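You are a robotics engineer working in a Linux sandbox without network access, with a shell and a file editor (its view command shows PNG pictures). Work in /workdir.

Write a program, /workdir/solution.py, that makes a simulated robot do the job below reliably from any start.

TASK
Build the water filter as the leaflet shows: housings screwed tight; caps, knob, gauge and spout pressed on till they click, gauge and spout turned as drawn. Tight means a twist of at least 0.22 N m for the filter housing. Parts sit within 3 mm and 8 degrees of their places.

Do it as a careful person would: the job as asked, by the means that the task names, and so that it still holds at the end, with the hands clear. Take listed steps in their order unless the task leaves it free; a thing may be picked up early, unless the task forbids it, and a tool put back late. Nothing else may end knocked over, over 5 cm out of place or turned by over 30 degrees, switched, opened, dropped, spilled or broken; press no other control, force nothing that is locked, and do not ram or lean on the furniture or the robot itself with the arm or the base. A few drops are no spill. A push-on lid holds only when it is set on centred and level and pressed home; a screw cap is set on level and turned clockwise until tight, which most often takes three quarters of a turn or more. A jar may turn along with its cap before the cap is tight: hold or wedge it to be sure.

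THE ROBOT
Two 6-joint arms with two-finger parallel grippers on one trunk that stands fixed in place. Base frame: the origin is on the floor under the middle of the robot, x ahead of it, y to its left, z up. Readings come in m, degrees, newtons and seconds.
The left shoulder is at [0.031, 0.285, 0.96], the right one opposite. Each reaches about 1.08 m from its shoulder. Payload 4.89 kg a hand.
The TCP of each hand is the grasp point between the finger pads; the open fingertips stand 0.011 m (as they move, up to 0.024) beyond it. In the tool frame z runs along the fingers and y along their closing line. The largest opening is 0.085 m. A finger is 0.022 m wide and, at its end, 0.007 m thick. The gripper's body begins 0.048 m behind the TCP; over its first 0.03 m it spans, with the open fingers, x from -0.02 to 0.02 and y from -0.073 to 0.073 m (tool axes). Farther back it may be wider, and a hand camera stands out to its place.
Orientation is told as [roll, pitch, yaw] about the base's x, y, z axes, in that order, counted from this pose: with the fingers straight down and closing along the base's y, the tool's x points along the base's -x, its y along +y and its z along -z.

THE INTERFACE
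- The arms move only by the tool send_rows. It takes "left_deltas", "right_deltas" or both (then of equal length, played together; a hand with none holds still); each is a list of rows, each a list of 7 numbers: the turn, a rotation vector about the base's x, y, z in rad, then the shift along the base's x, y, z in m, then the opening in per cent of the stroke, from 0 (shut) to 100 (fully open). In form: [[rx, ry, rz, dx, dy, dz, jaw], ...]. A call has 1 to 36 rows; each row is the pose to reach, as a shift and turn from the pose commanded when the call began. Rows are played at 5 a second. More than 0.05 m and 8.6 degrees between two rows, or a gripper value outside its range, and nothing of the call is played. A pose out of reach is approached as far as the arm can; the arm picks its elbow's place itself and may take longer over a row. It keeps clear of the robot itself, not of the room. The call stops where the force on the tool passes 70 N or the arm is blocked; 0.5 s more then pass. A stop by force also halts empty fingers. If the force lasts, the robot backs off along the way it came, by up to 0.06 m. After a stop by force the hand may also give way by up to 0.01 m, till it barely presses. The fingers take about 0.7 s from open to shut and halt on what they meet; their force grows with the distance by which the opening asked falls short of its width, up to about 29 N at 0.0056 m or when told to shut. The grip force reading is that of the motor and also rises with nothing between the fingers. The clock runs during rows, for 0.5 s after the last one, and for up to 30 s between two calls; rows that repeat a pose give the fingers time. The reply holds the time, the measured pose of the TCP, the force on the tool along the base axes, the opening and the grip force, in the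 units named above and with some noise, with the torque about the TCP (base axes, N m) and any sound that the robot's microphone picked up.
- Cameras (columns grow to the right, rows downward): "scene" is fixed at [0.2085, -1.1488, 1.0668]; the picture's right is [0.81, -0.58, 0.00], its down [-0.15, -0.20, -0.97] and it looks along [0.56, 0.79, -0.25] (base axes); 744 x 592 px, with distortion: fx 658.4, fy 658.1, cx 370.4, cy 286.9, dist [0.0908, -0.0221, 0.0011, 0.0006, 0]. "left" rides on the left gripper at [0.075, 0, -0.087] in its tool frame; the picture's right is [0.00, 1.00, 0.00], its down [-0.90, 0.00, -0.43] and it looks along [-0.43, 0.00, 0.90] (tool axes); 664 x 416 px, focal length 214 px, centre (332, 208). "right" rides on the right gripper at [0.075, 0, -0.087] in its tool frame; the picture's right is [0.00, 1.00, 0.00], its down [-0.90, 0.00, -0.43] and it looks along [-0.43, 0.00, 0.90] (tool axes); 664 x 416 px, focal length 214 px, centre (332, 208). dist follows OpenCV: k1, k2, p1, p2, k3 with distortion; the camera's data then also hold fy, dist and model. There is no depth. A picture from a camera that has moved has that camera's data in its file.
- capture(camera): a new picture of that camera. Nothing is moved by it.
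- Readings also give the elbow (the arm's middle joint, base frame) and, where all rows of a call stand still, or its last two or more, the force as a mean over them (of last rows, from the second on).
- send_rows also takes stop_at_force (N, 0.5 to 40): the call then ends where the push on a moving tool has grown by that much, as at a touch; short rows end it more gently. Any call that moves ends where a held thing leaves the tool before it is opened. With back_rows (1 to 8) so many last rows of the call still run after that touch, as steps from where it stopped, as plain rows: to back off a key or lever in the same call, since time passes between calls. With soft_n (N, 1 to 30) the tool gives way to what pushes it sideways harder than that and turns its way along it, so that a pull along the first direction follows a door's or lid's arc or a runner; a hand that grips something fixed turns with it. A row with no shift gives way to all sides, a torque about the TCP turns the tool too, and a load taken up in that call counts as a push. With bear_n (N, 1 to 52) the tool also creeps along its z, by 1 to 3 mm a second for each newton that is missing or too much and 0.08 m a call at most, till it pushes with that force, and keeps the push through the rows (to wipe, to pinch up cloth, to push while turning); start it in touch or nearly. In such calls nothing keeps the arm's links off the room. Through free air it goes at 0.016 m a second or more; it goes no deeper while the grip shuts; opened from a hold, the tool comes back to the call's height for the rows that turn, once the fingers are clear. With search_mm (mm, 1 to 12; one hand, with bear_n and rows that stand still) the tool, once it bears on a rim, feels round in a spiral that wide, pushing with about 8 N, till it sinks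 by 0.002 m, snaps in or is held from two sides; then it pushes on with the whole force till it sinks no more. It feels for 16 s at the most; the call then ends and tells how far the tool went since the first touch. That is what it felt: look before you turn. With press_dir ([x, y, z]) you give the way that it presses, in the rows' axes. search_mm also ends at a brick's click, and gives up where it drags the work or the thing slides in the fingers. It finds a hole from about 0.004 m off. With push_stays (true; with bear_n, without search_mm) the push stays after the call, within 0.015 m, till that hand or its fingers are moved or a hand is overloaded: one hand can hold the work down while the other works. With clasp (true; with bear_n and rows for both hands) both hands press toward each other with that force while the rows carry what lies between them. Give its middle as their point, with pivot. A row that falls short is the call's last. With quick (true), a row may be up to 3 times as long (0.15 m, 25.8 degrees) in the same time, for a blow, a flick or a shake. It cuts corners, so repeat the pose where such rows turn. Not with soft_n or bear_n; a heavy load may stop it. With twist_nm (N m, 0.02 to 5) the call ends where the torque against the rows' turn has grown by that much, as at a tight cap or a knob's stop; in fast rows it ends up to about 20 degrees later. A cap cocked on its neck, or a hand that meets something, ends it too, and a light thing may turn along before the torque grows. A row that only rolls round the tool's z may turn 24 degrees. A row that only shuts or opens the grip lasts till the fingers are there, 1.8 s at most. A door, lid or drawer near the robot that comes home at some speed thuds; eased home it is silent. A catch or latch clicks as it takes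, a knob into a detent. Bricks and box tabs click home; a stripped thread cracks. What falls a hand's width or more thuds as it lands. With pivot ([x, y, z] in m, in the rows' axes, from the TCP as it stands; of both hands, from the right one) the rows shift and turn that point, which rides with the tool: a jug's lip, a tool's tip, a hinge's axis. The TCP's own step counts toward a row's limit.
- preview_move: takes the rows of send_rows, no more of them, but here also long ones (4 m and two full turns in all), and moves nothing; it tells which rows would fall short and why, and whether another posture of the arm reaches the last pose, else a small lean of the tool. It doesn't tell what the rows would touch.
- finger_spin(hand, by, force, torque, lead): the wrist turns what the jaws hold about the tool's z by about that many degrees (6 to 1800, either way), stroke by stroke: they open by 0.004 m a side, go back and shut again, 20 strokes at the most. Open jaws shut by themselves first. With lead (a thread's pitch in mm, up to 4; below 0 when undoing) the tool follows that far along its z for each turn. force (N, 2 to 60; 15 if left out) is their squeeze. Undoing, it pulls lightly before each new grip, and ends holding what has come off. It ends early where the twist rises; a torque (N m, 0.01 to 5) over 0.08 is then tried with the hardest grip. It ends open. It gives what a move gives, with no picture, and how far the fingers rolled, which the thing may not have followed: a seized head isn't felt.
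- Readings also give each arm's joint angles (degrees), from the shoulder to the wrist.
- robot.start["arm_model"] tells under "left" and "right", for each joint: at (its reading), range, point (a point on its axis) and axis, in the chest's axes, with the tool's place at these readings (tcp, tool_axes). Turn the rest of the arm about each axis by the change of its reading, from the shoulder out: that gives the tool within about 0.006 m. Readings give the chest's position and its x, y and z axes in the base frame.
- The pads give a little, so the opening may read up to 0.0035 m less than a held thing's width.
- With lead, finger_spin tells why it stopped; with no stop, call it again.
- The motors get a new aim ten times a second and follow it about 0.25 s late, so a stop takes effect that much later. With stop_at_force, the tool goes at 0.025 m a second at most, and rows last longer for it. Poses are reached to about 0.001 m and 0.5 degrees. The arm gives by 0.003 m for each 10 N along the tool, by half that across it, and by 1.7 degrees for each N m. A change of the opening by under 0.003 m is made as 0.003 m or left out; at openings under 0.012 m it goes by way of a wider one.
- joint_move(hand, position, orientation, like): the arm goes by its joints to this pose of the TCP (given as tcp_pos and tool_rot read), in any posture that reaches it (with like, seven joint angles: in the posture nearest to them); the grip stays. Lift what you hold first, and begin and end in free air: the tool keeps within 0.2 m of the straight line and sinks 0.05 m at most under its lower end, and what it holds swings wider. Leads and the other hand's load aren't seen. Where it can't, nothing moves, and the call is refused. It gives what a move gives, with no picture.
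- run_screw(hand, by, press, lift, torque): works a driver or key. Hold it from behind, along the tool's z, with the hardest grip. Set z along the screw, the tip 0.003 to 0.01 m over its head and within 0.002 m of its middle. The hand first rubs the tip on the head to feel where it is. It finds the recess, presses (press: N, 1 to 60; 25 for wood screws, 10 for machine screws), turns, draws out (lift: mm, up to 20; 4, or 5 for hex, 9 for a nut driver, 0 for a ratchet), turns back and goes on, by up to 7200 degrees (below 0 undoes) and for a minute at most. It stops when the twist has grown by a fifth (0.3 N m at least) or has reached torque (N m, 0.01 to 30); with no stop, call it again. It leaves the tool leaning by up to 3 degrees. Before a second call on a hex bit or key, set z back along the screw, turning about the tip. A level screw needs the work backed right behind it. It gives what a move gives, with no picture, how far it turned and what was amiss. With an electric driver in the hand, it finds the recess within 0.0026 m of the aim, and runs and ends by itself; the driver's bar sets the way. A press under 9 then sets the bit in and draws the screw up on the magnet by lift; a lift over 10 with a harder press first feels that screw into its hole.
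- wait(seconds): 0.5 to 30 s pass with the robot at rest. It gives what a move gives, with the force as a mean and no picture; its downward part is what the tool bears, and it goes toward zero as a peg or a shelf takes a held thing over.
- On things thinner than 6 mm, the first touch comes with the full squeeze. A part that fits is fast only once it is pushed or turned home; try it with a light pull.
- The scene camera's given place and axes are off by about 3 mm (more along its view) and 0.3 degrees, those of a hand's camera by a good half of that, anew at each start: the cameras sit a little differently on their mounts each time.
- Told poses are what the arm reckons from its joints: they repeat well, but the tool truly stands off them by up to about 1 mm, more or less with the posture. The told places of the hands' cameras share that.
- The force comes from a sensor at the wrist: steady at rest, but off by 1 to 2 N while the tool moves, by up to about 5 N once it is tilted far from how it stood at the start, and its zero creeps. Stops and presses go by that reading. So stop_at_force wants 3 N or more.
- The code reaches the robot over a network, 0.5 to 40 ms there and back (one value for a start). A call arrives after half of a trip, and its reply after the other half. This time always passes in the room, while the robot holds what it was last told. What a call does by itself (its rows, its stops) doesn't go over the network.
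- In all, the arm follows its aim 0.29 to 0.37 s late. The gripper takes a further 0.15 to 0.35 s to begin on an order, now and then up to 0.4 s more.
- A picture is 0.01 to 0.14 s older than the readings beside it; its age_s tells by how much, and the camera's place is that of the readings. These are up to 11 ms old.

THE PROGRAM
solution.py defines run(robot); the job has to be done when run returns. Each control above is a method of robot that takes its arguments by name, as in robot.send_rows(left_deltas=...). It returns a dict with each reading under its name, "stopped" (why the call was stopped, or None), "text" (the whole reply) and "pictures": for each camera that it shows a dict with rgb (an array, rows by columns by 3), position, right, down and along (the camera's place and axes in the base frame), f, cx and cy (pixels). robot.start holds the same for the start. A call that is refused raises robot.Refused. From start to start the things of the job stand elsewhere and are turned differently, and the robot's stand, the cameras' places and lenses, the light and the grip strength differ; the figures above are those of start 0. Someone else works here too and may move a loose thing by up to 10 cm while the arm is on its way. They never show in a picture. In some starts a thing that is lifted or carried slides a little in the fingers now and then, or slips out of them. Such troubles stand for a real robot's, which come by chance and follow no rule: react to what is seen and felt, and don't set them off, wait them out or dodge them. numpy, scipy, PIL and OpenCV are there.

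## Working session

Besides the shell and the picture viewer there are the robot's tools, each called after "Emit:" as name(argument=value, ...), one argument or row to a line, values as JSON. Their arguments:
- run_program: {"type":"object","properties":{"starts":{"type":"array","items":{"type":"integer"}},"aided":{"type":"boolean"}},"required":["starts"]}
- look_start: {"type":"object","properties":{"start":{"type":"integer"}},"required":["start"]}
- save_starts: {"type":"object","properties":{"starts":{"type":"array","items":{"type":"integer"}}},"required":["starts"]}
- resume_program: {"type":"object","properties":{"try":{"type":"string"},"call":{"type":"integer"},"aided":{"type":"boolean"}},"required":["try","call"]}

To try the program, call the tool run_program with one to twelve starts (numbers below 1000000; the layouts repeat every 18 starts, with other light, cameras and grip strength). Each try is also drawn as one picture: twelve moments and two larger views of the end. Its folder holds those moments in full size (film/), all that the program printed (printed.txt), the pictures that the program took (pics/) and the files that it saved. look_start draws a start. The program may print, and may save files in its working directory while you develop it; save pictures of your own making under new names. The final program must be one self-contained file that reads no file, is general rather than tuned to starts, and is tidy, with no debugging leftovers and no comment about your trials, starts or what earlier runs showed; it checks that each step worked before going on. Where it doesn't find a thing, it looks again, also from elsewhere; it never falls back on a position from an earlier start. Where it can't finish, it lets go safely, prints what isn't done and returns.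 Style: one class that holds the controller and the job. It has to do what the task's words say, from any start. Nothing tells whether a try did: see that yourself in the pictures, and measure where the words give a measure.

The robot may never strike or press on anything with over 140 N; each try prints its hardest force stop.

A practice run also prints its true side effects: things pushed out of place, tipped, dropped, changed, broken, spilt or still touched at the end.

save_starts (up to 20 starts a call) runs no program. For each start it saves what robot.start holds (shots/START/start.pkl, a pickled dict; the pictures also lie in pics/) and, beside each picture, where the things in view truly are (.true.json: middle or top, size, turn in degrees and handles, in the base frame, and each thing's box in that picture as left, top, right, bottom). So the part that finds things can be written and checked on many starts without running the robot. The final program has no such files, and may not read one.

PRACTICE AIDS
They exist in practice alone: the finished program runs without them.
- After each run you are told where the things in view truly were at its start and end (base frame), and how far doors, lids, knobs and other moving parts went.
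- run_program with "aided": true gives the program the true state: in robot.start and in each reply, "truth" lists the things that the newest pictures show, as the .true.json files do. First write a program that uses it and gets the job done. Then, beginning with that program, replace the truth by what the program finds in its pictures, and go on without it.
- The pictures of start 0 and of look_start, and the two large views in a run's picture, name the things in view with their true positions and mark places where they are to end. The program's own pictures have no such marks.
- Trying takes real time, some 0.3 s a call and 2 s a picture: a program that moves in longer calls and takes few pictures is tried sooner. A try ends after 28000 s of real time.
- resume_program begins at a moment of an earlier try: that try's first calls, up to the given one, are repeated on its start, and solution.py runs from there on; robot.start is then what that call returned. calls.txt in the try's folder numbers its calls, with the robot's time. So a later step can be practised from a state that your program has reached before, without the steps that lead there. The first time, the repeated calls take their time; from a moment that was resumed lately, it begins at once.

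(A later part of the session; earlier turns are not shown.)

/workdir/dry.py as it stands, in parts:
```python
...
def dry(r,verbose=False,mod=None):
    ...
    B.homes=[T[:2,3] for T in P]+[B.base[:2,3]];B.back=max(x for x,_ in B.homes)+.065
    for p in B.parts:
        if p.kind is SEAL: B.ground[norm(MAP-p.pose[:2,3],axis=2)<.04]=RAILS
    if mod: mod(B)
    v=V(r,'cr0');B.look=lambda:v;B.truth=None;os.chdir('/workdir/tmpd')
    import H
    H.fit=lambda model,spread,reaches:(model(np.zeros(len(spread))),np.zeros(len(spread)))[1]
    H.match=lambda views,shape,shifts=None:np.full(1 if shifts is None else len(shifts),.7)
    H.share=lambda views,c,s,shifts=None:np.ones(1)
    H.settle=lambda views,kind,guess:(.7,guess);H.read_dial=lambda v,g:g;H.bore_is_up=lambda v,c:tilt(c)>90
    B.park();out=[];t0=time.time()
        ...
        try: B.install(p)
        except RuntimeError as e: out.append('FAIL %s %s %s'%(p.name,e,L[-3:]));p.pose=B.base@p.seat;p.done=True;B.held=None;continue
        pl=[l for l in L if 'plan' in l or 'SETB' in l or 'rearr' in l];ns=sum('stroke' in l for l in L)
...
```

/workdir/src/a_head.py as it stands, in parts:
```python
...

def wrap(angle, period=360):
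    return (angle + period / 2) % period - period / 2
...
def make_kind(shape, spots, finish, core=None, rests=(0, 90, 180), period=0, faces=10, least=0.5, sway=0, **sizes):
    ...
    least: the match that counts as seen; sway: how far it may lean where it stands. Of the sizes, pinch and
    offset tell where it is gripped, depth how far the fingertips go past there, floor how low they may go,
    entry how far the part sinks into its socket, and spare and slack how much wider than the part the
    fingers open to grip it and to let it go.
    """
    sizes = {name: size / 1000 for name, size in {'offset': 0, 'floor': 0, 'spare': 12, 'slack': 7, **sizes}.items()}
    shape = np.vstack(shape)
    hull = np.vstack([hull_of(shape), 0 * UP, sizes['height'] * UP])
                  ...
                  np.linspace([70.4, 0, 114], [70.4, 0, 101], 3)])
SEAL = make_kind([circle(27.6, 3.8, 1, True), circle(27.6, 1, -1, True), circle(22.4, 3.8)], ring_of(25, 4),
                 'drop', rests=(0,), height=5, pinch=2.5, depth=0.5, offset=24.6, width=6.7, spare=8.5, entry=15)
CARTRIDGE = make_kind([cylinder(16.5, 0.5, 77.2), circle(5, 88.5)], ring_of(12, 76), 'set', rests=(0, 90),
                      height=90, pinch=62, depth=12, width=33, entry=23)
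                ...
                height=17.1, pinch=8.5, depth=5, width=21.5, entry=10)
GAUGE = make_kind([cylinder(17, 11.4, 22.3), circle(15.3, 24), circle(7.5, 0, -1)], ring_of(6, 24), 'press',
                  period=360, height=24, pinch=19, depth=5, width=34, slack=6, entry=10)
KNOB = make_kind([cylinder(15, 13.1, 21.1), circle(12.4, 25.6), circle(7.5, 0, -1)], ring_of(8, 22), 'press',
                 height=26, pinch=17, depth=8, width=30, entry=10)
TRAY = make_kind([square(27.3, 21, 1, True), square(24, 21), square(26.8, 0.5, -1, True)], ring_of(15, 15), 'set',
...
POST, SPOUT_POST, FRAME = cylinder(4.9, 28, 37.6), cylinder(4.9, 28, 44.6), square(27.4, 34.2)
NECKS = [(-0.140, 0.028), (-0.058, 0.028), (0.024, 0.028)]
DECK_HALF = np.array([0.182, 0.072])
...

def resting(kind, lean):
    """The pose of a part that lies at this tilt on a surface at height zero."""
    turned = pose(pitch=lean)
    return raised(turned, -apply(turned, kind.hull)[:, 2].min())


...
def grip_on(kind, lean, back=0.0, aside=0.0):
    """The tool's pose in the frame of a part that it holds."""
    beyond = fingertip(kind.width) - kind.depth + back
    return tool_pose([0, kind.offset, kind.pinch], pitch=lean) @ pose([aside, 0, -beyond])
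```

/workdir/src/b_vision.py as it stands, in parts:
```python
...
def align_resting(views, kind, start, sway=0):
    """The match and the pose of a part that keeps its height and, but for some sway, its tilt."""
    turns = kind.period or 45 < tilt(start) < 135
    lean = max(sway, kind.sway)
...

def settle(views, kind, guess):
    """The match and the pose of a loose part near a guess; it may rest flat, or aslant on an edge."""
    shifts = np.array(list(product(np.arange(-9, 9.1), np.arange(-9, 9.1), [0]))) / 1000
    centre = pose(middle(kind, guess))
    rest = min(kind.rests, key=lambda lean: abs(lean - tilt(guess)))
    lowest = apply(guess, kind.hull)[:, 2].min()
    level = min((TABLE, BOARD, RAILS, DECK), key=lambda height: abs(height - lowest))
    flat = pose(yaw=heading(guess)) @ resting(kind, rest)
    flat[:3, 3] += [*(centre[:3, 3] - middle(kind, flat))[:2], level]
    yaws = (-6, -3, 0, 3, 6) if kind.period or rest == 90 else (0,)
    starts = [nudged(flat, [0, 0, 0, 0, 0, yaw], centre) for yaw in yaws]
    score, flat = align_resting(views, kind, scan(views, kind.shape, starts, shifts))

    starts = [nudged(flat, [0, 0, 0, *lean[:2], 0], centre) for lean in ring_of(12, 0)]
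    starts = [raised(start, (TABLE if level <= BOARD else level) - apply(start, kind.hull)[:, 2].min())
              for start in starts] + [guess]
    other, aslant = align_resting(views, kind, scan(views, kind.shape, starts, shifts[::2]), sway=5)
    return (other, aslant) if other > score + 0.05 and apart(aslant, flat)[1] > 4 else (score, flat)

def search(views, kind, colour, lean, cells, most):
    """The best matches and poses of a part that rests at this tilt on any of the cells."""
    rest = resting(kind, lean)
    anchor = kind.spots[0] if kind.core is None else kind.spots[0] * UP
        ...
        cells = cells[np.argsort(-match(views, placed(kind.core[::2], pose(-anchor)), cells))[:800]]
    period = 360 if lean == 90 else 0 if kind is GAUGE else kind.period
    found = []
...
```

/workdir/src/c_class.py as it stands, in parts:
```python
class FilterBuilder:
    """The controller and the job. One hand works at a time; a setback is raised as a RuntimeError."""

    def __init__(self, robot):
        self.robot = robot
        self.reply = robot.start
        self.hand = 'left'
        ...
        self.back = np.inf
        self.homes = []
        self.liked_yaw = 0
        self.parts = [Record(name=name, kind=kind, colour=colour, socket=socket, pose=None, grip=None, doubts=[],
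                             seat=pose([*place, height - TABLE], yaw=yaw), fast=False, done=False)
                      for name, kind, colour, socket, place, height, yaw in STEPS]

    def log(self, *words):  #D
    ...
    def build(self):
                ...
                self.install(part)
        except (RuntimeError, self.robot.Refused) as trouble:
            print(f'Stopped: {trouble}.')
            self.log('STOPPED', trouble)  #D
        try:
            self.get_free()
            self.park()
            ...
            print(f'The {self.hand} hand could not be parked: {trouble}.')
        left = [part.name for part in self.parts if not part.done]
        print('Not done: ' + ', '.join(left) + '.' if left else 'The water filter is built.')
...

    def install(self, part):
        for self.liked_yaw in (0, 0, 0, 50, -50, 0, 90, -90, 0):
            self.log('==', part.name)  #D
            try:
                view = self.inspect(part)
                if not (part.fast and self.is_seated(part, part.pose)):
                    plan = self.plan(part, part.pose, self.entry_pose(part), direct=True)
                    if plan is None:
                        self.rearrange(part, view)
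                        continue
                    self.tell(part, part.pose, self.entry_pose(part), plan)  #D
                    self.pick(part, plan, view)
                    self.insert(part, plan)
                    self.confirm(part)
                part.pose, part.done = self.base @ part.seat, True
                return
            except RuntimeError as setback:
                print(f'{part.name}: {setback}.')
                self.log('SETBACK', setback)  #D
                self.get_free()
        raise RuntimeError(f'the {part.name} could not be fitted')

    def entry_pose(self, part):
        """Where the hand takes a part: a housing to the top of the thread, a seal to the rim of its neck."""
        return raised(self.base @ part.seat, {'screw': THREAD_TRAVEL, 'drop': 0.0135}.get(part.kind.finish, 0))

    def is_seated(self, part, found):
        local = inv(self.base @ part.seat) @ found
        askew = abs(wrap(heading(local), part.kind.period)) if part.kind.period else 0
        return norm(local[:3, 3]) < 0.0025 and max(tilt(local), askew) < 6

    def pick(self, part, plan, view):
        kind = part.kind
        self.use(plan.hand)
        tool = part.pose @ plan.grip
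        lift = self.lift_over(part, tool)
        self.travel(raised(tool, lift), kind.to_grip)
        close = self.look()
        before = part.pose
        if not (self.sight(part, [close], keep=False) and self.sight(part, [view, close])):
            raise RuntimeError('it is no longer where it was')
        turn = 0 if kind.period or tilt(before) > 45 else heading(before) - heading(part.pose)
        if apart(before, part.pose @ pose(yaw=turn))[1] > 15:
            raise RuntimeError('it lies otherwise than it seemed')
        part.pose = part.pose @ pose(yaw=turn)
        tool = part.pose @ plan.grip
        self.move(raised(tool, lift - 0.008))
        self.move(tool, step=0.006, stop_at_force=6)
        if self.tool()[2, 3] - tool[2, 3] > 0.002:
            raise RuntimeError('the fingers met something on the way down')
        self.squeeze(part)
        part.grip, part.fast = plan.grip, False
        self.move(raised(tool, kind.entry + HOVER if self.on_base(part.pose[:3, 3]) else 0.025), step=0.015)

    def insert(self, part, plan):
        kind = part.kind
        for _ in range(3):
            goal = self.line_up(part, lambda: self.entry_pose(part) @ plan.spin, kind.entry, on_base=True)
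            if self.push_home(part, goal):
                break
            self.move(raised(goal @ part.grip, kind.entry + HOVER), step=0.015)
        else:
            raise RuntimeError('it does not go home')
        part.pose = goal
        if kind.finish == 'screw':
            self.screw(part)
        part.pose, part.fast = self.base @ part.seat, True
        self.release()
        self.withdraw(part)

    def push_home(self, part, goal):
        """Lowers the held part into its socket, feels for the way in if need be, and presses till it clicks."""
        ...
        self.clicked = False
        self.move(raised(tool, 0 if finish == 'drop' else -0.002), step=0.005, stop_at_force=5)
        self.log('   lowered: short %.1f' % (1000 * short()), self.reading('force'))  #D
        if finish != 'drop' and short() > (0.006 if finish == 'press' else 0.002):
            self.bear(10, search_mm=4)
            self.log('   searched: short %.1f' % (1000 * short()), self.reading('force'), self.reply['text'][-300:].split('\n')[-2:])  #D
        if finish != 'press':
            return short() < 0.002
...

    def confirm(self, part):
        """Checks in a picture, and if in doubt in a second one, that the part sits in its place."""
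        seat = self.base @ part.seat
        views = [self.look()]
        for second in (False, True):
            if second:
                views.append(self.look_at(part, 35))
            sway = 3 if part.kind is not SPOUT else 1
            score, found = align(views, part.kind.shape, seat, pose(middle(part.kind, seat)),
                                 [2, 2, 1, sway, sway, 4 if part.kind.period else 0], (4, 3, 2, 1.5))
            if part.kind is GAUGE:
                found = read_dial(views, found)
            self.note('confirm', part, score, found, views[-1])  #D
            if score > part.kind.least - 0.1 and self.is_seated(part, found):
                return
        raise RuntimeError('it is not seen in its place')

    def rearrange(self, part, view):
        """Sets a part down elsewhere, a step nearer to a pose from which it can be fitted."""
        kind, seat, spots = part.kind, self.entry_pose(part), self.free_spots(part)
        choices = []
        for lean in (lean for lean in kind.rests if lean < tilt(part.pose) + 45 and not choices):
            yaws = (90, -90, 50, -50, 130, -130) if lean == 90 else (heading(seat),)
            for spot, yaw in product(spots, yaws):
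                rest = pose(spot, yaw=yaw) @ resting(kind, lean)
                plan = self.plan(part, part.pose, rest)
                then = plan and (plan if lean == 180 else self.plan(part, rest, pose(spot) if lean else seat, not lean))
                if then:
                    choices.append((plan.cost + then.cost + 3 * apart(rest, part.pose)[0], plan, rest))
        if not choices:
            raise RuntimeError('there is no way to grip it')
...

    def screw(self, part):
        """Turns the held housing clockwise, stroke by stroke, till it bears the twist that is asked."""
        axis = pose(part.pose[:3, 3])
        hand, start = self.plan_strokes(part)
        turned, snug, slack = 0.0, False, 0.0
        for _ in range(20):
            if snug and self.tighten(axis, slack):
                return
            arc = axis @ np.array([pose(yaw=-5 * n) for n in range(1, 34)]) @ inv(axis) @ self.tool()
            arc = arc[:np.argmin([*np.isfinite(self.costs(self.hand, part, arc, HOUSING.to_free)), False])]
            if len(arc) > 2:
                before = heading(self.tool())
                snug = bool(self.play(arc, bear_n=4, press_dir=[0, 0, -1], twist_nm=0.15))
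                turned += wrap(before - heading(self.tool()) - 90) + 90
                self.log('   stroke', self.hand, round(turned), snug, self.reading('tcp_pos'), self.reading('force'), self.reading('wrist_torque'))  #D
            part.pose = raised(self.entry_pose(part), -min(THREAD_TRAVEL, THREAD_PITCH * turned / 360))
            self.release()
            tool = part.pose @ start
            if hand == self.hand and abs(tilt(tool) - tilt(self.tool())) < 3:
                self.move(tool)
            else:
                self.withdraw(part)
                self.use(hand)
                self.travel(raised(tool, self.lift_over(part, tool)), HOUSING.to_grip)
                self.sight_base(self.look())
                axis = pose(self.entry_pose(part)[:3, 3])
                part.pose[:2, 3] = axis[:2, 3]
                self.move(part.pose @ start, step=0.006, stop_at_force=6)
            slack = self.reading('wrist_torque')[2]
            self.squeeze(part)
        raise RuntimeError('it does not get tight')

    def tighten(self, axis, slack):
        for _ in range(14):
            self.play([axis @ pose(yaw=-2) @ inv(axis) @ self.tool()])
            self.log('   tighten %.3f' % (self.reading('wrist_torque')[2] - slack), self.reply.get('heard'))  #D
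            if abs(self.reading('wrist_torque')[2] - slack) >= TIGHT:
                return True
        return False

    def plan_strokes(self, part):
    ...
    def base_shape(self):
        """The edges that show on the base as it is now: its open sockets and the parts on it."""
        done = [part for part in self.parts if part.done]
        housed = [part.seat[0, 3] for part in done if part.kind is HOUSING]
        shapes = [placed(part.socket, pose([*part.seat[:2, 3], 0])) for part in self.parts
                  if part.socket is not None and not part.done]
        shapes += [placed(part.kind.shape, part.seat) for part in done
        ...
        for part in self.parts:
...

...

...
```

View /workdir/m.png

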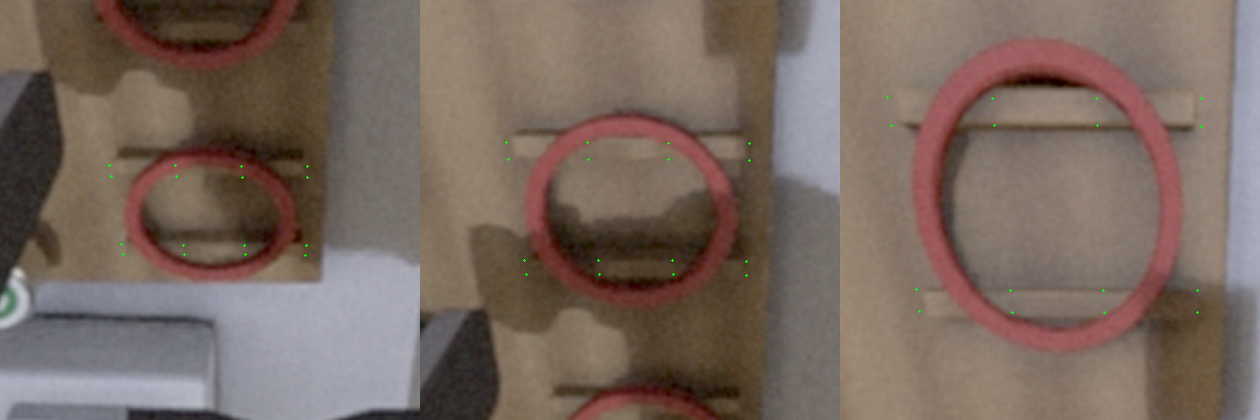

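```bash
cd /workdir && export OMP_NUM_THREADS=1 && cp -r src src_018 && python3 - <<'E'
from ed import *
# ---- shapes
func('a','bars','''
def bars(offsets, half, z, count=4):
    points = np.array([(x, y, z) for x in offsets for y in np.linspace(-half, half, count)])
    return edge_rows(points, [0, 1, 0], UP, UP)
''')
sub('a','''SEAL = make_kind([circle(27.6, 3.8, 1, True), circle(27.6, 1, -1, True), circle(22.4, 3.8)], ring_of(25, 4),
                 'drop', rests=(0,), height=5, pinch=2.5, depth=0.5, offset=24.6, width=6.7, spare=8.5, entry=15)
''','''STEM = np.vstack([circle(8.6, 0.5, -1), circle(5, 0.5, -1), tube(np.linspace(3, 9, 3)[:, None] * UP, 8.6, -1)])
SEAL = make_kind([circle(27.6, 3.8, 1, True), circle(27.6, 1, -1, True), circle(22.4, 3.8)], ring_of(25, 4),
                 'drop', rests=(0,), height=5, pinch=2.5, depth=3, least_depth=2.9, floor=-9, graze=-1,
                 offset=24.6, width=6.7, spare=8.5, entry=8)
''')
sub('a','''circle(15.3, 24), circle(7.5, 0, -1)], ring_of(6, 24), 'press',
                  period=360,''','''circle(15.3, 24), STEM], ring_of(6, 24), 'press',
                  rests=(0, 90, 54, 180), period=360,''')
sub('a','''KNOB = make_kind([cylinder(15, 13.1, 21.1), circle(12.4, 25.6), circle(7.5, 0, -1)], ring_of(8, 22), 'press',
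                 height=26,''','''KNOB = make_kind([cylinder(14.9, 12.8, 22), circle(12.1, 25.7), STEM], ring_of(8, 22), 'press',
                 rests=(0, 90, 64, 180), height=26,''')
sub('a','''    offset tell where it is gripped, depth how far the fingertips go past there, floor how low they may go,
    entry how far the part sinks into its socket, and spare and slack how much wider than the part the
    fingers open to grip it and to let it go.
    """
    sizes = {name: size / 1000 for name, size in {'offset': 0, 'floor': 0, 'spare': 12, 'slack': 7, **sizes}.items()}
''','''    offset tell where it is gripped, depth how far the fingertips go past there, floor how low on the part
    they may go and graze how near to the ground, entry how far the part sinks into its socket, and spare and
    slack how much wider than the part the fingers open to grip it and to let it go.
    """
    usual = {'offset': 0, 'least_depth': -3.1, 'floor': 0, 'graze': 1.2, 'spare': 12, 'slack': 7}
    sizes = {name: size / 1000 for name, size in {**usual, **sizes}.items()}
''')
sub('a','''NECKS = [''','''RAIL_PAIR = bars([-21, -15, 15, 21], 29, 0, 13)
NECKS = [''')
sub('a','''    beyond = fingertip(kind.width) - kind.depth + back
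''','''    beyond = fingertip(kind.width) - kind.depth + back
    if kind is SEAL:  # both corners of the inner finger have to reach under the middle of the wall
        beyond -= 0.011 * abs(np.tan(np.radians(lean)))
''')
sub('a','''def wrap(angle''','''def leaned(matrix, lean, centre):
    """The pose after the least turn about the centre that brings it to this tilt."""
    axis = np.cross(UP, matrix[:3, 2] + [1e-9, 0, 0])
    turn = np.eye(4)
    turn[:3, :3] = Rotation.from_rotvec(axis / norm(axis) * (lean - tilt(matrix)), degrees=True).as_matrix()
    return pose(centre) @ turn @ pose(-centre) @ matrix


def wrap(angle''')
sub('a','''def resting(kind, lean):
    """The pose of a part that lies at this tilt on a surface at height zero."""
    turned = pose(pitch=lean)
    return raised(turned, -apply(turned, kind.hull)[:, 2].min())
''','''def lowest(kind, matrix):
    return apply(matrix, kind.hull)[:, 2].min()


def resting(kind, matrix, level=0.0):
    """The pose, raised or lowered till the part rests on a surface at this level."""
    return raised(matrix, level - lowest(kind, matrix))
''')
# ---- vision
sub('b','turns = kind.period or 45 < tilt(start) < 135','turns = kind.period or 20 < tilt(start) < 160')
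func('b','settle','''
def settle(views, kind, guess):
    """The match and the pose of a loose part near a guess; it may rest flat, or aslant on something."""
    shifts = np.array(list(product(np.arange(-9, 9.1), np.arange(-9, 9.1), [0]))) / 1000
    centre, level = middle(kind, guess), lowest(kind, guess)
    if level < DECK + 0.003:
        level = min((TABLE, BOARD, RAILS, DECK), key=lambda height: abs(height - level))
    rests = sorted(kind.rests, key=lambda lean: abs(lean - tilt(guess)))
    starts = [resting(kind, nudged(leaned(guess, lean, centre), [0, 0, 0, 0, 0, yaw], pose(centre)), level)
              for lean in rests if lean == rests[0] or abs(lean - tilt(guess)) < 40
              for yaw in (range(-9, 10, 3) if kind.period or lean % 180 else [0])]
    score, flat = align_resting(views, kind, scan(views, kind.shape, starts, shifts))

    starts = [resting(kind, nudged(flat, [0, 0, 0, *lean[:2], 0], pose(centre)), TABLE if level <= BOARD else level)
              for lean in ring_of(12, 0)] + [guess]
    other, aslant = align_resting(views, kind, scan(views, kind.shape, starts, shifts[::2]), sway=5)
    return (other, aslant) if other > score + 0.06 and apart(aslant, flat)[1] > 4 else (score, flat)
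''')
sub('b','rest = resting(kind, lean)','rest = resting(kind, pose(pitch=lean))')
sub('b','period = 360 if lean == 90 else','period = 360 if lean % 180 else')
func('b','bore_is_up','''
def shows_bore(views, matrix):
    """Whether the underside of a cap, gauge or knob in this pose is darker in its middle than at its rim."""
    inner, outer = (np.median(tints_at(views, apply(matrix, ring_of(radius, 0, 16) / 1000))[:, 2]) for radius in (3, 7))
    return inner - outer < -0.25


def right_way_up(views, kind, score, found):
    """The match and the pose of a standing cap, gauge or knob, turned over if its bore tells so."""
    other = settle(views, kind, found @ pose(kind.height * UP, pitch=180))
    upright, inverted = sorted([(score, found), other], key=lambda entry: tilt(entry[1]))
    return inverted if inverted[0] > upright[0] - 0.15 and shows_bore(views, inverted[1]) else upright
''')
# ---- class
sub('c','''        self.homes = []
        self.liked_yaw = 0
        self.parts = [Record(name=name, kind=kind, colour=colour, socket=socket, pose=None, grip=None, doubts=[],
                             seat=pose([*place, height - TABLE], yaw=yaw), fast=False, done=False)
''','''        self.homes = []
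        self.rails = []
        self.liked_yaw = 0
        self.parts = [Record(name=name, kind=kind, colour=colour, socket=socket, pose=None, grip=None, doubts=[],
                             seat=pose([*place, height - TABLE], yaw=yaw), lost_at=None, state='loose')
''')
sub('c','''    """The controller and the job. One hand works at a time; a setback is raised as a RuntimeError."""''',
'''    """The controller and the job.

    One hand works at a time. A part is 'loose', 'started' on its thread, 'placed' or, once that has been seen,
    'done'. A setback that can be made good is raised as a RuntimeError, and a lost thing as a LookupError.
    """''')
sub('c','''        except (RuntimeError, self.robot.Refused) as trouble:
            print(f'Stopped''','''        except (RuntimeError, LookupError, self.robot.Refused) as trouble:
            print(f'Stopped''')
sub('c',"left = [part.name for part in self.parts if not part.done]","left = [part.name for part in self.parts if part.state != 'done']")
sub('c',"done = [part for part in self.parts if part.done]","done = [part for part in self.parts if part.state == 'done']")
sub('c',"if part.socket is not None and not part.done]","if part.socket is not None and part.state != 'done']")
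sub('c',"loose = [part for part in self.parts if not part.done]","loose = [part for part in self.parts if part.state == 'loose']")
sub('c',"raise RuntimeError('the base was not found')","raise LookupError('the base was not found')")
func('c','install','''
    def install(self, part):
        """Works on a part till it is seen in its place; later tries turn the hand other ways."""
        for yaw in 2 * (0, 0, 0, 50, -50, 90, -90):
            self.log('==', part.name)  #D
            self.liked_yaw = yaw
            try:
                if part.state == 'loose':
                    self.fetch(part)
                if part.state == 'started':
                    self.screw(part)
                if part.state == 'placed':
                    self.confirm(part)
                    return
            except RuntimeError as setback:
                print(f'{part.name}: {setback}.')
                self.log('SETBACK', setback)  #D
                self.get_free()
        raise RuntimeError(f'the {part.name} could not be fitted')

    def fetch(self, part):
        """Takes a loose part to its socket or, if that can't be done in one go, a step nearer to it."""
        view = self.inspect(part)
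        plan = self.plan(part, part.pose, self.entry_pose(part), direct=True)
        if plan:
            self.tell(part, part.pose, self.entry_pose(part), plan)  #D
            self.pick(part, plan, view)
            self.insert(part, plan)
        else:
            self.rearrange(part, view)
''')
sub('c','''a seal to the rim of its neck."""''','''a seal over the rim of its neck."""''')
sub('c',"'drop': 0.0135}","'drop': 0.021}")
func('c','pick','''
    def pick(self, part, plan, view):
        kind, before = part.kind, part.pose
        self.use(plan.hand)
        lift = self.lift_over(part, before @ plan.grip)
        self.travel(raised(before @ plan.grip, lift), kind.to_grip)
        close = self.look()
        if not self.sight(part, [view, close]) or match([close], placed(kind.shape, part.pose))[0] < kind.least / 2:
            raise RuntimeError('it is no longer where it was')
        if apart(before, part.pose)[1] > 15:
            raise RuntimeError('it lies otherwise than it seemed')
        tool = part.pose @ plan.grip
        self.move(raised(tool, lift - 0.008))
        self.idle_force = self.reading('force')[2]
        self.move(tool, step=0.006, stop_at_force=6)
        if self.tool()[2, 3] - tool[2, 3] > 0.002:
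            raise RuntimeError('the fingers met something on the way down')
        self.ease()
        self.squeeze(part)
        part.grip = inv(part.pose) @ self.tool()
        self.move(raised(tool, kind.entry + HOVER if self.on_base(part.pose[:3, 3]) else 0.025), step=0.015)
''')
func('c','insert','''
    def insert(self, part, plan):
        kind = part.kind
        for _ in range(3):
            goal = self.line_up(part, lambda: self.entry_pose(part) @ plan.spin, kind.entry, on_base=True)
            if self.push_home(part, goal):
                break
            self.move(raised(goal @ part.grip, kind.entry + HOVER), step=0.015)
        else:
            raise RuntimeError('it does not go home')
        if kind.finish == 'screw':
            part.pose, part.state = goal, 'started'
        else:
            part.pose, part.state = self.base @ part.seat, 'placed'
            self.release()
            self.withdraw(part)
''')
sub('c','''        self.move(raised(tool, 0 if finish == 'drop' else -0.002), step=0.005, stop_at_force=5)
''','''        self.move(raised(tool, -0.009 if finish == 'drop' else -0.004), step=0.005, stop_at_force=5)
''')
sub('c',"if finish != 'drop' and short() > (0.006","if finish != 'drop' and short() > (0.006")
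sub('c',", self.reading('force'), self.reply['text'][-300:].split('\\n')[-2:])",", self.reading('force'))")
func('c','confirm','''
    def confirm(self, part):
        """Checks in a picture, and if in doubt in a second one, that the part sits in its place."""
        for again in (False, True):
            if again and part.kind is SEAL:
                self.push_down(part)
            views = [self.look_at(part, -35) if again else self.look()]
            if self.is_seated(part, views) or self.is_seated(part, views + [self.look_at(part, 35)]):
                part.state = 'done'
                return
        part.state = 'loose'
        raise RuntimeError('it is not seen in its place')

    def push_down(self, part):
        """Pushes a seal that hangs on its neck down, with a finger on either side of the neck."""
        opening = 0.0495
        for yaw in (0, 90):
            grips = [pose(yaw=yaw + turn) @ tool_pose(0.0055 * UP, pitch=lean) @ pose(-fingertip(opening) * UP)
                     for lean in (0, -8, 8, -16, 16) for turn in (0, 180)]
            tools = part.pose @ np.array(grips)
            for hand in sorted(SIDES, key=lambda hand: hand != self.hand):
                free = np.isfinite(self.costs(hand, part, tools, opening, lift=0.04))
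                if free.any():
                    self.use(hand)
                    self.travel(raised(tools[free.argmax()], 0.04), opening)
                    self.move(tools[free.argmax()], step=0.005, stop_at_force=8)
                    self.log('   pushed down', (1000 * (self.tool() - tools[free.argmax()])[2, 3]).round(1))  #D
                    self.move(raised(self.tool(), 0.04), step=0.02)
                    break
''')
func('c','is_seated','''
    def is_seated(self, part, views):
        kind, seat = part.kind, self.base @ part.seat
        sway = 1 if kind is SPOUT else 3
        spread = [2, 2, 1, sway, sway, 4 if kind.period else 0]
        score, found = align(views, kind.shape, seat, pose(middle(kind, seat)), spread, (4, 3, 2, 1.5))
        if kind is GAUGE:
            found = read_dial(views, found)
        self.note('confirm', part, score, found, views[-1])  #D
        local = inv(seat) @ found
        askew = abs(wrap(heading(local), kind.period)) if kind.period else 0
        return score > kind.least - 0.13 and norm(local[:3, 3]) < 0.0025 and max(tilt(local), askew) < 6
''')
sub('c',"yaws = (90, -90, 50, -50, 130, -130) if lean == 90 else","yaws = (90, -90, 50, -50, 130, -130) if lean % 180 else")
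sub('c',"rest = pose(spot, yaw=yaw) @ resting(kind, lean)","rest = pose(spot) @ resting(kind, pose(pitch=lean, yaw=yaw))")
func('c','get_free','''
    def put_aside(self, part):
        """Puts a held part back where it stood or, if that was no good place, upright on a free spot."""
        goals = np.array([part.pose] + [pose(spot) @ spin for spot in self.free_spots(part) for spin in SPINS])
        costs = self.costs(self.hand, part, goals @ part.grip, part.kind.to_free, lift=0.03)
        costs[0] += 9 if self.on_base(part.pose[:3, 3]) or tilt(part.pose) > 5 else -2
        self.set_down(part, goals[costs.argmin()])

    def get_free(self):
        """Puts aside what the hand holds, or else lets go of it, and lifts the hand clear."""
        part = self.held
        if part and part.state == 'loose':
            try:
                self.put_aside(part)
            except RuntimeError:
                if self.held:
                    self.move(raised(self.tool(), -0.17), step=0.006, stop_at_force=4)
                    part.pose, part.lost_at = None, self.tool()[:3, 3]
        self.release()
        if self.tool()[2, 3] < 0.89:
            self.move(self.within_reach(raised(self.tool(), 0.9 - self.tool()[2, 3])), step=0.025)

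    def lose(self, part):
        """Notes that the held part is gone; one that fell over its socket is first looked for there."""
        self.held = None
        if part.state == 'loose':
            seat = self.base @ part.seat
            part.pose, part.lost_at = None, middle(part.kind, self.tool() @ inv(part.grip))
            if norm((part.lost_at - seat[:3, 3])[:2]) < 0.012:
                falls_home = part.kind.finish in ('set', 'drop')
                part.pose, part.state = (seat, 'placed') if falls_home else (self.entry_pose(part), 'loose')
''')
func('c','screw','''
    def screw(self, part):
        """Turns a housing clockwise, stroke by stroke, till it bears the twist that is asked."""
        hand, start = self.plan_strokes(part)
        turned, snug, slack = 0.0, False, 0.0
        for _ in range(20):
            if not self.held:
                self.grip_again(part, hand, start)
                slack = self.reading('wrist_torque')[2]
                self.squeeze(part)
            axis = pose(part.pose[:3, 3])
            if snug and self.tighten(axis, slack):
                part.pose, part.state = self.base @ part.seat, 'placed'
                self.release()
                self.withdraw(part)
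                return
            arc = axis @ np.array([pose(yaw=-5 * n) for n in range(1, 34)]) @ inv(axis) @ self.tool()
            arc = arc[:np.argmin([*np.isfinite(self.costs(self.hand, part, arc, HOUSING.to_free)), False])]
            if len(arc) > 2:
                before = heading(self.tool())
                snug = bool(self.play(arc, bear_n=4, press_dir=[0, 0, -1], twist_nm=0.15))
                turned = wrap(before - heading(self.tool()) - 90) + 90
                self.log('   stroke', self.hand, round(turned), snug, self.reading('tcp_pos'), self.reading('force'), self.reading('wrist_torque'))  #D
                part.pose[2, 3] = max(part.pose[2, 3] - THREAD_PITCH * turned / 360, TABLE + part.seat[2, 3])
            self.release()
        raise RuntimeError('it does not get tight')

    def grip_again(self, part, hand, grip):
        """Brings the open fingers round a housing, at the start of a stroke."""
        part.pose = pose(part.pose[:3, 3]) @ pose(yaw=heading(self.base))
        tool = part.pose @ grip
        if hand == self.hand and apart(tool, self.tool())[0] < 0.012 and abs(tilt(tool) - tilt(self.tool())) < 3:
            self.move(tool)
        else:
            self.withdraw(part)
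            self.use(hand)
            self.travel(raised(tool, self.lift_over(part, tool)), HOUSING.to_grip)
            self.sight_base(self.look())
            part.pose[:2, 3] = self.entry_pose(part)[:2, 3]
            self.move(part.pose @ grip, step=0.006, stop_at_force=6)
''')
sub('c',"bodies = [np.zeros((0, 3))]","bodies = [np.zeros((0, 3)), *self.rails]")
sub('c',"tools) > 0.0012","tools) > part.kind.graze")
sub('c',"gaps[fine] = self.gap(opened, raised(tools[fine], 0.004 * (part.kind is SEAL)), but=part)","gaps[fine] = self.gap(opened, tools[fine], but=part)")
sub('c',"lowest = kind.pinch - depth","reach = kind.pinch - depth")
sub('c',"and depth > -0.0031 and lowest >= kind.floor:","and depth > kind.least_depth and reach >= kind.floor:")
func('c','look_round','''
    def look_round(self, yaw, place=None):
        """Pictures of the whole table, after three from over a place if one is given."""
        views = []
        for turn in (-70, 0, 70) if place is not None else ():
            self.travel(self.within_reach(tool_pose([*place[:2], 0.9], yaw=np.clip(yaw + turn, -100, 100))), STROKE)
            views.append(self.look())
        for hand in sorted(SIDES, key=lambda hand: hand != self.hand):
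            self.use(hand)
            for x, y in SURVEY[hand]:
                self.travel(self.within_reach(tool_pose([x, y, 0.912], pitch=-10 * (yaw == 0), yaw=yaw)), STROKE)
                views.append(self.look())
        return views
''')
sub('c','''        for part in found:
            if part.kind is SEAL and part.pose[2, 3] > BOARD + 0.004:
                self.ground[norm(MAP - part.pose[:2, 3], axis=2) < 0.04] = RAILS
''','''        self.find_rails(views)
''')
sub('c','''    def is_seen(self''','''    def find_rails(self, views):
        """Finds which way the pairs of rails run on which seals lie."""
        places = [part.pose[:3, 3] for part in self.parts
                  if part.kind is SEAL and part.pose is not None and abs(part.pose[2, 3] - RAILS) < 0.004]
        choices = [[placed(RAIL_PAIR, pose(place, yaw=yaw)) for place in places] for yaw in range(180)]
        pairs = max(choices, key=lambda pairs: sum(match(views, pair)[0] for pair in pairs))
        self.rails = [pair[:, :3] for pair in pairs]

    def is_seen(self''')
func('c','search_for','''
    def search_for(self, part, views, count):
        """The best few matches and poses for this kind of part, away from all that is known to be something else."""
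        kind, fallen = part.kind, part.lost_at is not None
        known = [(middle(other.kind, other.pose), other.kind.width / 2 + other.kind.offset)
                 for other in self.parts if other.pose is not None]
        known += [((self.base @ other.seat)[:3, 3], 0.008) for other in self.parts if other.socket is not None]
        free = MAP[..., 0] < self.back if self.homes else apply(inv(self.base), np.dstack([MAP, self.ground]))[..., 1] < 0.15
        for at, size in known:
            free &= norm(MAP - at[:2], axis=2) > size
        cells = []
        for level in (TABLE, BOARD, DECK, *([RAILS] if kind is SEAL else [])):
            layer = np.uint8(self.ground == (BOARD if level == RAILS else level))
            flat = MAP[free & (cv2.dilate(layer, np.ones((3, 3)), iterations=int(kind.width / 2 / CELL + 1 + kind.offset / CELL)) > 0)]
            cells.append(np.c_[flat, np.full(len(flat), level)])
        found = []
        for lean in (*kind.rests, 15, 30, 45, 60, 75):
            for score, place in search(views, kind, part.colour, lean, np.vstack(cells), count + 5):
                if kind.least - 0.2 < score and (score < kind.least + 0.05 or lean):
                    score, place = settle(views, kind, place)
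                doubts = sum(norm(place[:3, 3] - spot) < 0.012 for spot in part.doubts)
                found.append((score - 0.15 * doubts - 0.03 * (lean > 0) - 0.05 * (lean not in kind.rests), place))
            chosen, taken = [], list(known)
            for score, place in sorted(found, key=lambda entry: -entry[0]):
                centre, radius = middle(kind, place), kind.width / 2 + kind.offset
                if score > kind.least - 0.1 and all(norm((centre - at)[:2]) > max(radius, size) for at, size in taken):
                    chosen.append((score, place))
                    taken.append((centre, radius))
            if len(chosen) >= count and chosen[count - 1][0] > kind.least and (lean == kind.rests[-1] or not fallen):
                break
        self.log('   search', part.name, np.round([score for score, _ in chosen[count - 1:count + 1]], 2))  #D
        return chosen[:count]
''')
func('c','inspect','''
    def inspect(self, part):
        """Looks at a loose part from close by, and finds it anew if it is not there."""
        for yaw in (0, 0, 50, -50, 90, -90):
            if part.pose is None:
                self.find_parts(self.look_round(yaw, part.lost_at))
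            if part.pose is not None:
                view = self.look_at(part, yaw / 2)
                if self.sight(part, [view]):
                    return view
                part.doubts.append(part.pose[:3, 3])
                part.pose, part.lost_at = None, part.pose[:3, 3] if part.lost_at is None else part.lost_at
        raise LookupError(f'the {part.name} was not found')
''')
func('c','sight','''
    def sight(self, part, views):
        """Whether the views show a loose part near its pose; if so, the pose is brought up to date."""
        kind = part.kind
        score, found = settle(views, kind, part.pose)
        if kind.finish == 'press' and kind is not SPOUT and abs(tilt(found) - 90) > 60:
            score, found = right_way_up(views, kind, score, found)
        self.note('sight%d' % len(views), part, score, found, views[-1])  #D
        if not self.is_seen(part, views, score + 0.05, found):
            return False
        part.pose = read_dial(views, found) if kind is GAUGE and tilt(found) < 70 else found
        return True
''')
sub('c','''        swings = [nudged(guess, [0, 0, 0, 0, swing, 0], pinch) for swing in range(-30, 31, 3)]
        other, slid = align([view], kind.shape, scan([view], kind.shape, swings, slides, 3), pinch, spread)
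        if other > score + 0.08:
            self.log('   slid: %.2f against %.2f' % (other, score))  #D
            score, found = other, slid
''','''        for swings, margin in (([0], 0.08), (range(-30, 31, 3), 0.18)):
            starts = [nudged(guess, [0, 0, 0, 0, swing, 0], pinch) for swing in swings]
            other, slid = align([view], kind.shape, scan([view], kind.shape, starts, slides, 3), pinch, spread)
            if other > score + margin:
                self.log('   slid: %.2f against %.2f' % (other, score))  #D
                score, found = other, slid
''')
sub('c','''            self.held = part.pose = None
''','''            self.lose(part)
''')
func('c','release','''
    def ease(self):
        """Lifts the hand till it hardly presses any more."""
        for _ in range(3):
            push = self.reading('force')[2] - self.idle_force
            if push > 2.5:
                self.play([raised(self.tool(), (push - 0.5) / STIFFNESS)] * 2)

    def release(self):
        if self.held:
            self.ease()
            self.opening, self.held = self.held.kind.to_free, None
            self.play([self.tool()] * 2)
''')
sub('c','''        self.truth = shot.get('truth')  #D
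''','''        self.truth = shot.get('truth')  #D
        __import__('pickle').dump(dict(tool=self.tool(), width=self.reading('gripper_width'), hand=self.hand, mounts=self.mounts, base=self.base, truth=self.truth, back=self.back, homes=self.homes, rails=self.rails, held=self.held and self.held.name, parts=[{k: v for k, v in vars(p).items() if k not in ('kind', 'socket')} for p in self.parts]), open('k_%06.1f.pkl' % self.reply.get('time', 0), 'wb'))  #D
''')
sub('c','''        self.find_rails(views)
''','''        self.find_rails(views)
        np.save('ground.npy', self.ground)  #D
''')
sub('c',"str(stopped)[:150])","str(stopped)[:70])")
s=open('dry.py').read()
s=s.replace("""    for p in B.parts:
        if p.kind is SEAL: B.ground[norm(MAP-p.pose[:2,3],axis=2)<.04]=RAILS
""","""    B.find_rails([V(r,'sr%d'%k,'r') for k in range(5)])
""").replace("H.bore_is_up=lambda v,c:tilt(c)>90","H.right_way_up=lambda v,k,s,f:(s,f)").replace("p.done=True","p.state='done'").replace("    import H\n","    import H\n    H.fit0=getattr(H,'fit0',H.fit);H.match0=getattr(H,'match0',H.match)\n").replace("    B.find_rails(","    import H;H.match=getattr(H,'match0',H.match);B.find_rails(")
open('dry.py','w').write(s)
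s=open('t8.py').read().replace("B.reply={'time':0,'truth':ld(r+'/truth.pkl')}","B.truth=ld(r+'/truth.pkl')");open('t8.py','w').write(s)
E
(python3 t8.py 0 > o1.txt 2>&1; python3 dry.py 0 2 >> o1.txt 2>&1) & python3 t8.py 1 > o2.txt 2>&1; python3 dry.py 1 2 >> o2.txt 2>&1; wait; cat o1.txt o2.txt | cut -c1-330
```

```text
_start1 [ 2. 21.]    base 0.57 [ 687.2 -155.1  736. ] tilt 0.0 yaw -92.3 err [-1.8  0.9  0. ] yaw -92 tilt 0
    seal 1 [0.82] | centring ring 1 [0.85] | knob [0.8] | mineral cartridge [0.84] | blue cap [0.84] | carbon cartridge [0.72] | black cap [0.72] | gauge [0.77] | sediment cartridge [0.72] | white cap [0.76] | housing 1 [0.4] | drip tray [0.75] | drip grid [0.52] | spout [0.54]
   found housing 1 0.53 [728.2 268.7 762. ] tilt 0.0 yaw -0.0 err [ 0.2 -1.3 -9. ] yaw -177 tilt 0
   found housing 2 0.40 [733.1 182.8 762. ] tilt 180.0 yaw -0.0 err [ 1.1 -1.2 -9. ] yaw -177 tilt 0
_start3 [  1. 111.]    base 0.45 [760.2 -52.7 736. ] tilt 0.0 yaw -90.0 err [ 0.2 -2.7  0. ] yaw -90 tilt 0
    seal 1 [0.84] | centring ring 1 [0.8] | knob [0.77] | mineral cartridge [0.81] | blue cap [0.8] | carbon cartridge [0.77] | black cap [0.67] | gauge [0.75] | sediment cartridge [0.73] | white cap [0.77] | housing 1 [0.33] | drip tray [0.78] | drip grid [0.39] | spout [0.59]
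_start5 [ 2. 69.]    base 0.65 [705.4 -96.9 736. ] tilt 0.0 yaw -86.5 err [-0.6  1.1  0. ] yaw -86 tilt 0
    seal 1 [0.85] | centring ring 1 [0.86] | knob [0.81] | mineral cartridge [0.84] | blue cap [0.79] | carbon cartridge [0.83] | black cap [0.8] | gauge [0.77] | sediment cartridge [0.78] | white cap [0.76 0.45] | housing 1 [0.31] | drip tray [0.8] | drip grid [0.56] | spout [0.51]
_start7 [ 1. 10.]    base 0.58 [731.   53.8 736. ] tilt 0.0 yaw -93.1 err [-1.   0.8  0. ] yaw -93 tilt 0
    seal 1 [0.81] | centring ring 1 [0.84] | knob [0.74] | mineral cartridge [0.78] | blue cap [0.83] | carbon cartridge [0.79] | black cap [0.7] | gauge [0.67 0.43] | sediment cartridge [0.77] | white cap [0.77] | housing 1 [0.61] | drip tray [0.75] | drip grid [0.53] | spout [0.51]
start15 [  1. 116.]    base 0.55 [ 734.4 -158.2  736. ] tilt 0.0 yaw -89.0 err [-0.6 -1.2  0. ] yaw -89 tilt 0
    seal 1 [0.84] | centring ring 1 [0.82] | knob [0.8] | mineral cartridge [0.8] | blue cap [0.83] | carbon cartridge [0.72] | black cap [0.71] | gauge [0.78] | sediment cartridge [0.66] | white cap [0.77] | housing 1 [] | housing 3 [] | drip tray [0.75] | drip grid [0.58] | spout [0.52]
start17 [ 1. 10.]    base 0.58 [702.4 -11.9 736. ] tilt 0.0 yaw -91.2 err [1.4 0.1 0. ] yaw -91 tilt 0
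    seal 1 [0.83] | centring ring 1 [0.85] | knob [0.8] | mineral cartridge [0.81] | blue cap [0.83] | carbon cartridge [0.8] | black cap [0.72] | gauge [0.76] | sediment cartridge [0.78] | white cap [0.82] | housing 1 [0.64] | drip tray [0.82] | drip grid [0.52] | spout [0.52]
_start1 905s 404 calls cpu 51: R0!5.0(4,5) R0!5.0(4,5) R0!5.0(4,5) L0 L0 L0 L0 L0 L0 L0/7 L0*5/7 R0/7 R5 R5 R5 R20!4.6(15,5) R5 R20!5.5(11,4) R0 R0
_start3 922s 419 calls cpu 28: R0!5.3(3,5) R0!5.3(3,5) R0!5.3(3,5) L0 L0 L0 L0 L0 L0 L0/7 L0/7 L5*5/7 R5 R5 R5 R20!4.6(16,5) R5 R20!5.4(11,4) R0 R0
_start5 862s 389 calls cpu 13: R0!5.0(4,5) R0!5.0(4,5) R0!5.0(4,5) L0 L0 L0 L0 L0 L0 L0/7 L0/7 L5/7 R5 R5 R5 R20!4.5(15,5) R5 R20!5.5(11,4) R0 R0
_start7 854s 376 calls cpu 15: L0!5.6(4,5) R0!5.1(4,5) R0!5.1(4,5) L0 L0 L0 L0 L0 L0 L0/7 L0/7 L0/7 R5 R5 R5 R20!4.6(15,5) R5 R20!5.6(10,4) R0 R0
Traceback (most recent call last):
  File "/workdir/dry.py", line 48, in <module>
    for r in RUNS[int(sys.argv[1])::int(sys.argv[2])]: dry(r,len(sys.argv)>3)
                                                       ~~~^^^^^^^^^^^^^^^^^^^
  File "/workdir/dry.py", line 27, in dry
    B.homes=[T[:2,3] for T in P]+[B.base[:2,3]];B.back=max(x for x,_ in B.homes)+.065
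             ~^^^^^^
TypeError: 'NoneType' object is not subscriptable
_start2 [ 1. 84.]    base 0.55 [ 863.5 -107.7  736. ] tilt 0.0 yaw -92.4 err [-0.5 -1.7  0. ] yaw -92 tilt 0
    seal 1 [0.87] | centring ring 1 [0.9] | knob [0.79] | mineral cartridge [0.81] | blue cap [0.83] | carbon cartridge [0.77] | black cap [0.72] | gauge [0.77] | sediment cartridge [0.77] | white cap [0.81 0.61] | housing 1 [0.32] | drip tray [0.8] | drip grid [0.54] | spout [0.56 0.35]
   found housing 1 0.32 [904.9 340.2 762. ] tilt 0.0 yaw -20.0 err [ 8.9 -1.8 -9. ] yaw 179 tilt 0
_start4 [ 2. 73.]    base 0.51 [ 730.3 -100.2  736. ] tilt 0.0 yaw -90.3 err [0.3 1.8 0. ] yaw -90 tilt 0
    seal 1 [0.84] | centring ring 1 [0.85] | knob [0.82] | mineral cartridge [0.84] | blue cap [0.82] | carbon cartridge [0.83] | black cap [0.74] | gauge [0.77] | sediment cartridge [0.75] | white cap [0.81] | housing 1 [0.32] | drip tray [0.83] | drip grid [0.6] | spout [0.57]
_start6 [ 1. 12.]    base 0.52 [797.8 -59.  736. ] tilt 0.0 yaw -92.7 err [-0.2  2.   0. ] yaw -93 tilt 0
    seal 1 [0.86] | centring ring 1 [0.88] | knob [0.78] | mineral cartridge [0.81] | blue cap [0.87] | carbon cartridge [0.75] | black cap [0.69] | gauge [0.74] | sediment cartridge [0.76] | white cap [0.81 0.45] | housing 1 [0.57] | drip tray [0.81] | drip grid [0.48] | spout [0.6]
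_start8 [ 1. 10.]    base 0.44 [ 683.5 -109.1  736. ] tilt 0.0 yaw -94.4 err [ 1.5 -3.1  0. ] yaw -95 tilt 0
    seal 1 [0.79] | centring ring 1 [0.71] | knob [0.77] | mineral cartridge [0.79] | blue cap [0.8] | carbon cartridge [0.71] | black cap [0.66] | gauge [0.74] | sediment cartridge [0.69] | white cap [0.73] | housing 1 [0.55] | drip tray [0.75] | drip grid [0.5] | spout [0.54]
start16 [ 1. 11.]    base 0.55 [ 811.7 -107.3  736. ] tilt 0.0 yaw -86.9 err [-0.3  1.7  0. ] yaw -87 tilt 0
    seal 1 [0.87] | centring ring 1 [0.84] | knob [0.78] | mineral cartridge [0.77] | blue cap [0.77] | carbon cartridge [0.64] | black cap [0.62] | gauge [0.75] | sediment cartridge [0.66] | white cap [0.81 0.4 ] | housing 1 [0.47] | drip tray [0.82] | drip grid [0.55] | spout [0.59]
   found blue cap 0.77 [ 849.2 -594.5  718.6] tilt 0.0 yaw -0.0 err [-9.8 24.5 -0.5] yaw 12 tilt 0
start18 [ 1. 75.]    base 0.46 [768.4 -90.5 736. ] tilt 0.0 yaw -92.7 err [1.4 0.5 0. ] yaw -93 tilt 0
    seal 1 [0.82] | centring ring 1 [0.86] | knob [0.76] | mineral cartridge [0.85] | blue cap [0.83] | carbon cartridge [0.8] | black cap [0.71] | gauge [0.77] | sediment cartridge [0.77] | white cap [0.74] | housing 1 [0.32] | drip tray [0.81] | drip grid [0.5] | spout [0.51]
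   found housing 2 0.41 [777.8 247.7 762. ] tilt 0.0 yaw 40.0 err [ 2.8  0.7 -9. ] yaw -179 tilt 0
_start2 895s 402 calls cpu 15: R10!7.4(3,2) R0!5.3(4,5) R0!5.0(4,5) L10 L15 L25 L10 L15!4.0(33,7) R5 L10/9 L20/9 L30/8 R5 R5 R5 R20!4.6(16,5) R5 R20!5.5(11,4) R0 R0
_start4 901s 403 calls cpu 41: R0!5.3(3,5) R0!5.3(3,5) R0!5.3(3,5) L0 L0 L0 L0 L0 L0 L0/7 L0/7 L5*5/7 R5 R5 R5 R20!4.6(17,5) R5 R20!5.4(11,4) R0 R0
_start6 870s 384 calls cpu 14: R0!5.4(4,5) R0!5.0(4,5) R0!5.0(4,5) L0 L0 L5 L0 L0 R0 L0/7 L5/7 L10/8 R5 R5 R5 R20!4.6(15,5) R5 R20!5.4(11,4) R0 R0
_start8 844s 373 calls cpu 15: R0!5.1(4,5) R0!5.1(4,5) R0!5.1(4,5) L0 L0 L0 L0 L0 L0 L0/7 L0/7 L0/7 R5 R5 R5 R20!4.6(15,5) R5 R20!5.5(10,4) R0 R0
start16 894s 399 calls cpu 15: R0!5.1(4,5) R0!5.0(4,5) R0!5.0(4,5) L0 L5 L15 L0 L5 R0 L0/7 L10/8 L20/8 R5 R5 R5 R20!4.5(15,5) R5 R20!5.4(11,4) R0 R0
start18 919s 407 calls cpu 27: R0!5.4(2,5) R0!5.4(2,5) R0!5.4(2,5) L0 L0 L5 L0 L0 R0 L0/7 L0/7 R0*5/7 R5 R5 R5 R20!4.6(12,5) R5 R20!5.4(11,4) R0 R0
```

```bash
cd /workdir && export OMP_NUM_THREADS=1 && cat > t12.py <<'E'
from H import *
I=[]
for r in RUNS[::2]:
    vs=[V(r,'sl%d'%k,'l') for k in range(4)]+[V(r,'sr%d'%k,'r') for k in range(5)]
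    base,ground,P=ld(r+'/found.pkl')
    cells = np.dstack([MAP, np.full(MAP.shape[:2], BOARD)])
    w=share(vs,'wood',np.zeros((1,3)),cells.reshape(-1,3)).reshape(MAP.shape[:2])
    im=np.dstack([(ground==DECK)*200,w*255,(ground==BOARD)*160]).astype(np.uint8)
    I.append(np.ascontiguousarray(im[::-1,::-1]))
mont(I,'m.png',2,1.3,1)
E
python3 t12.py
```

```text
(no output)
```

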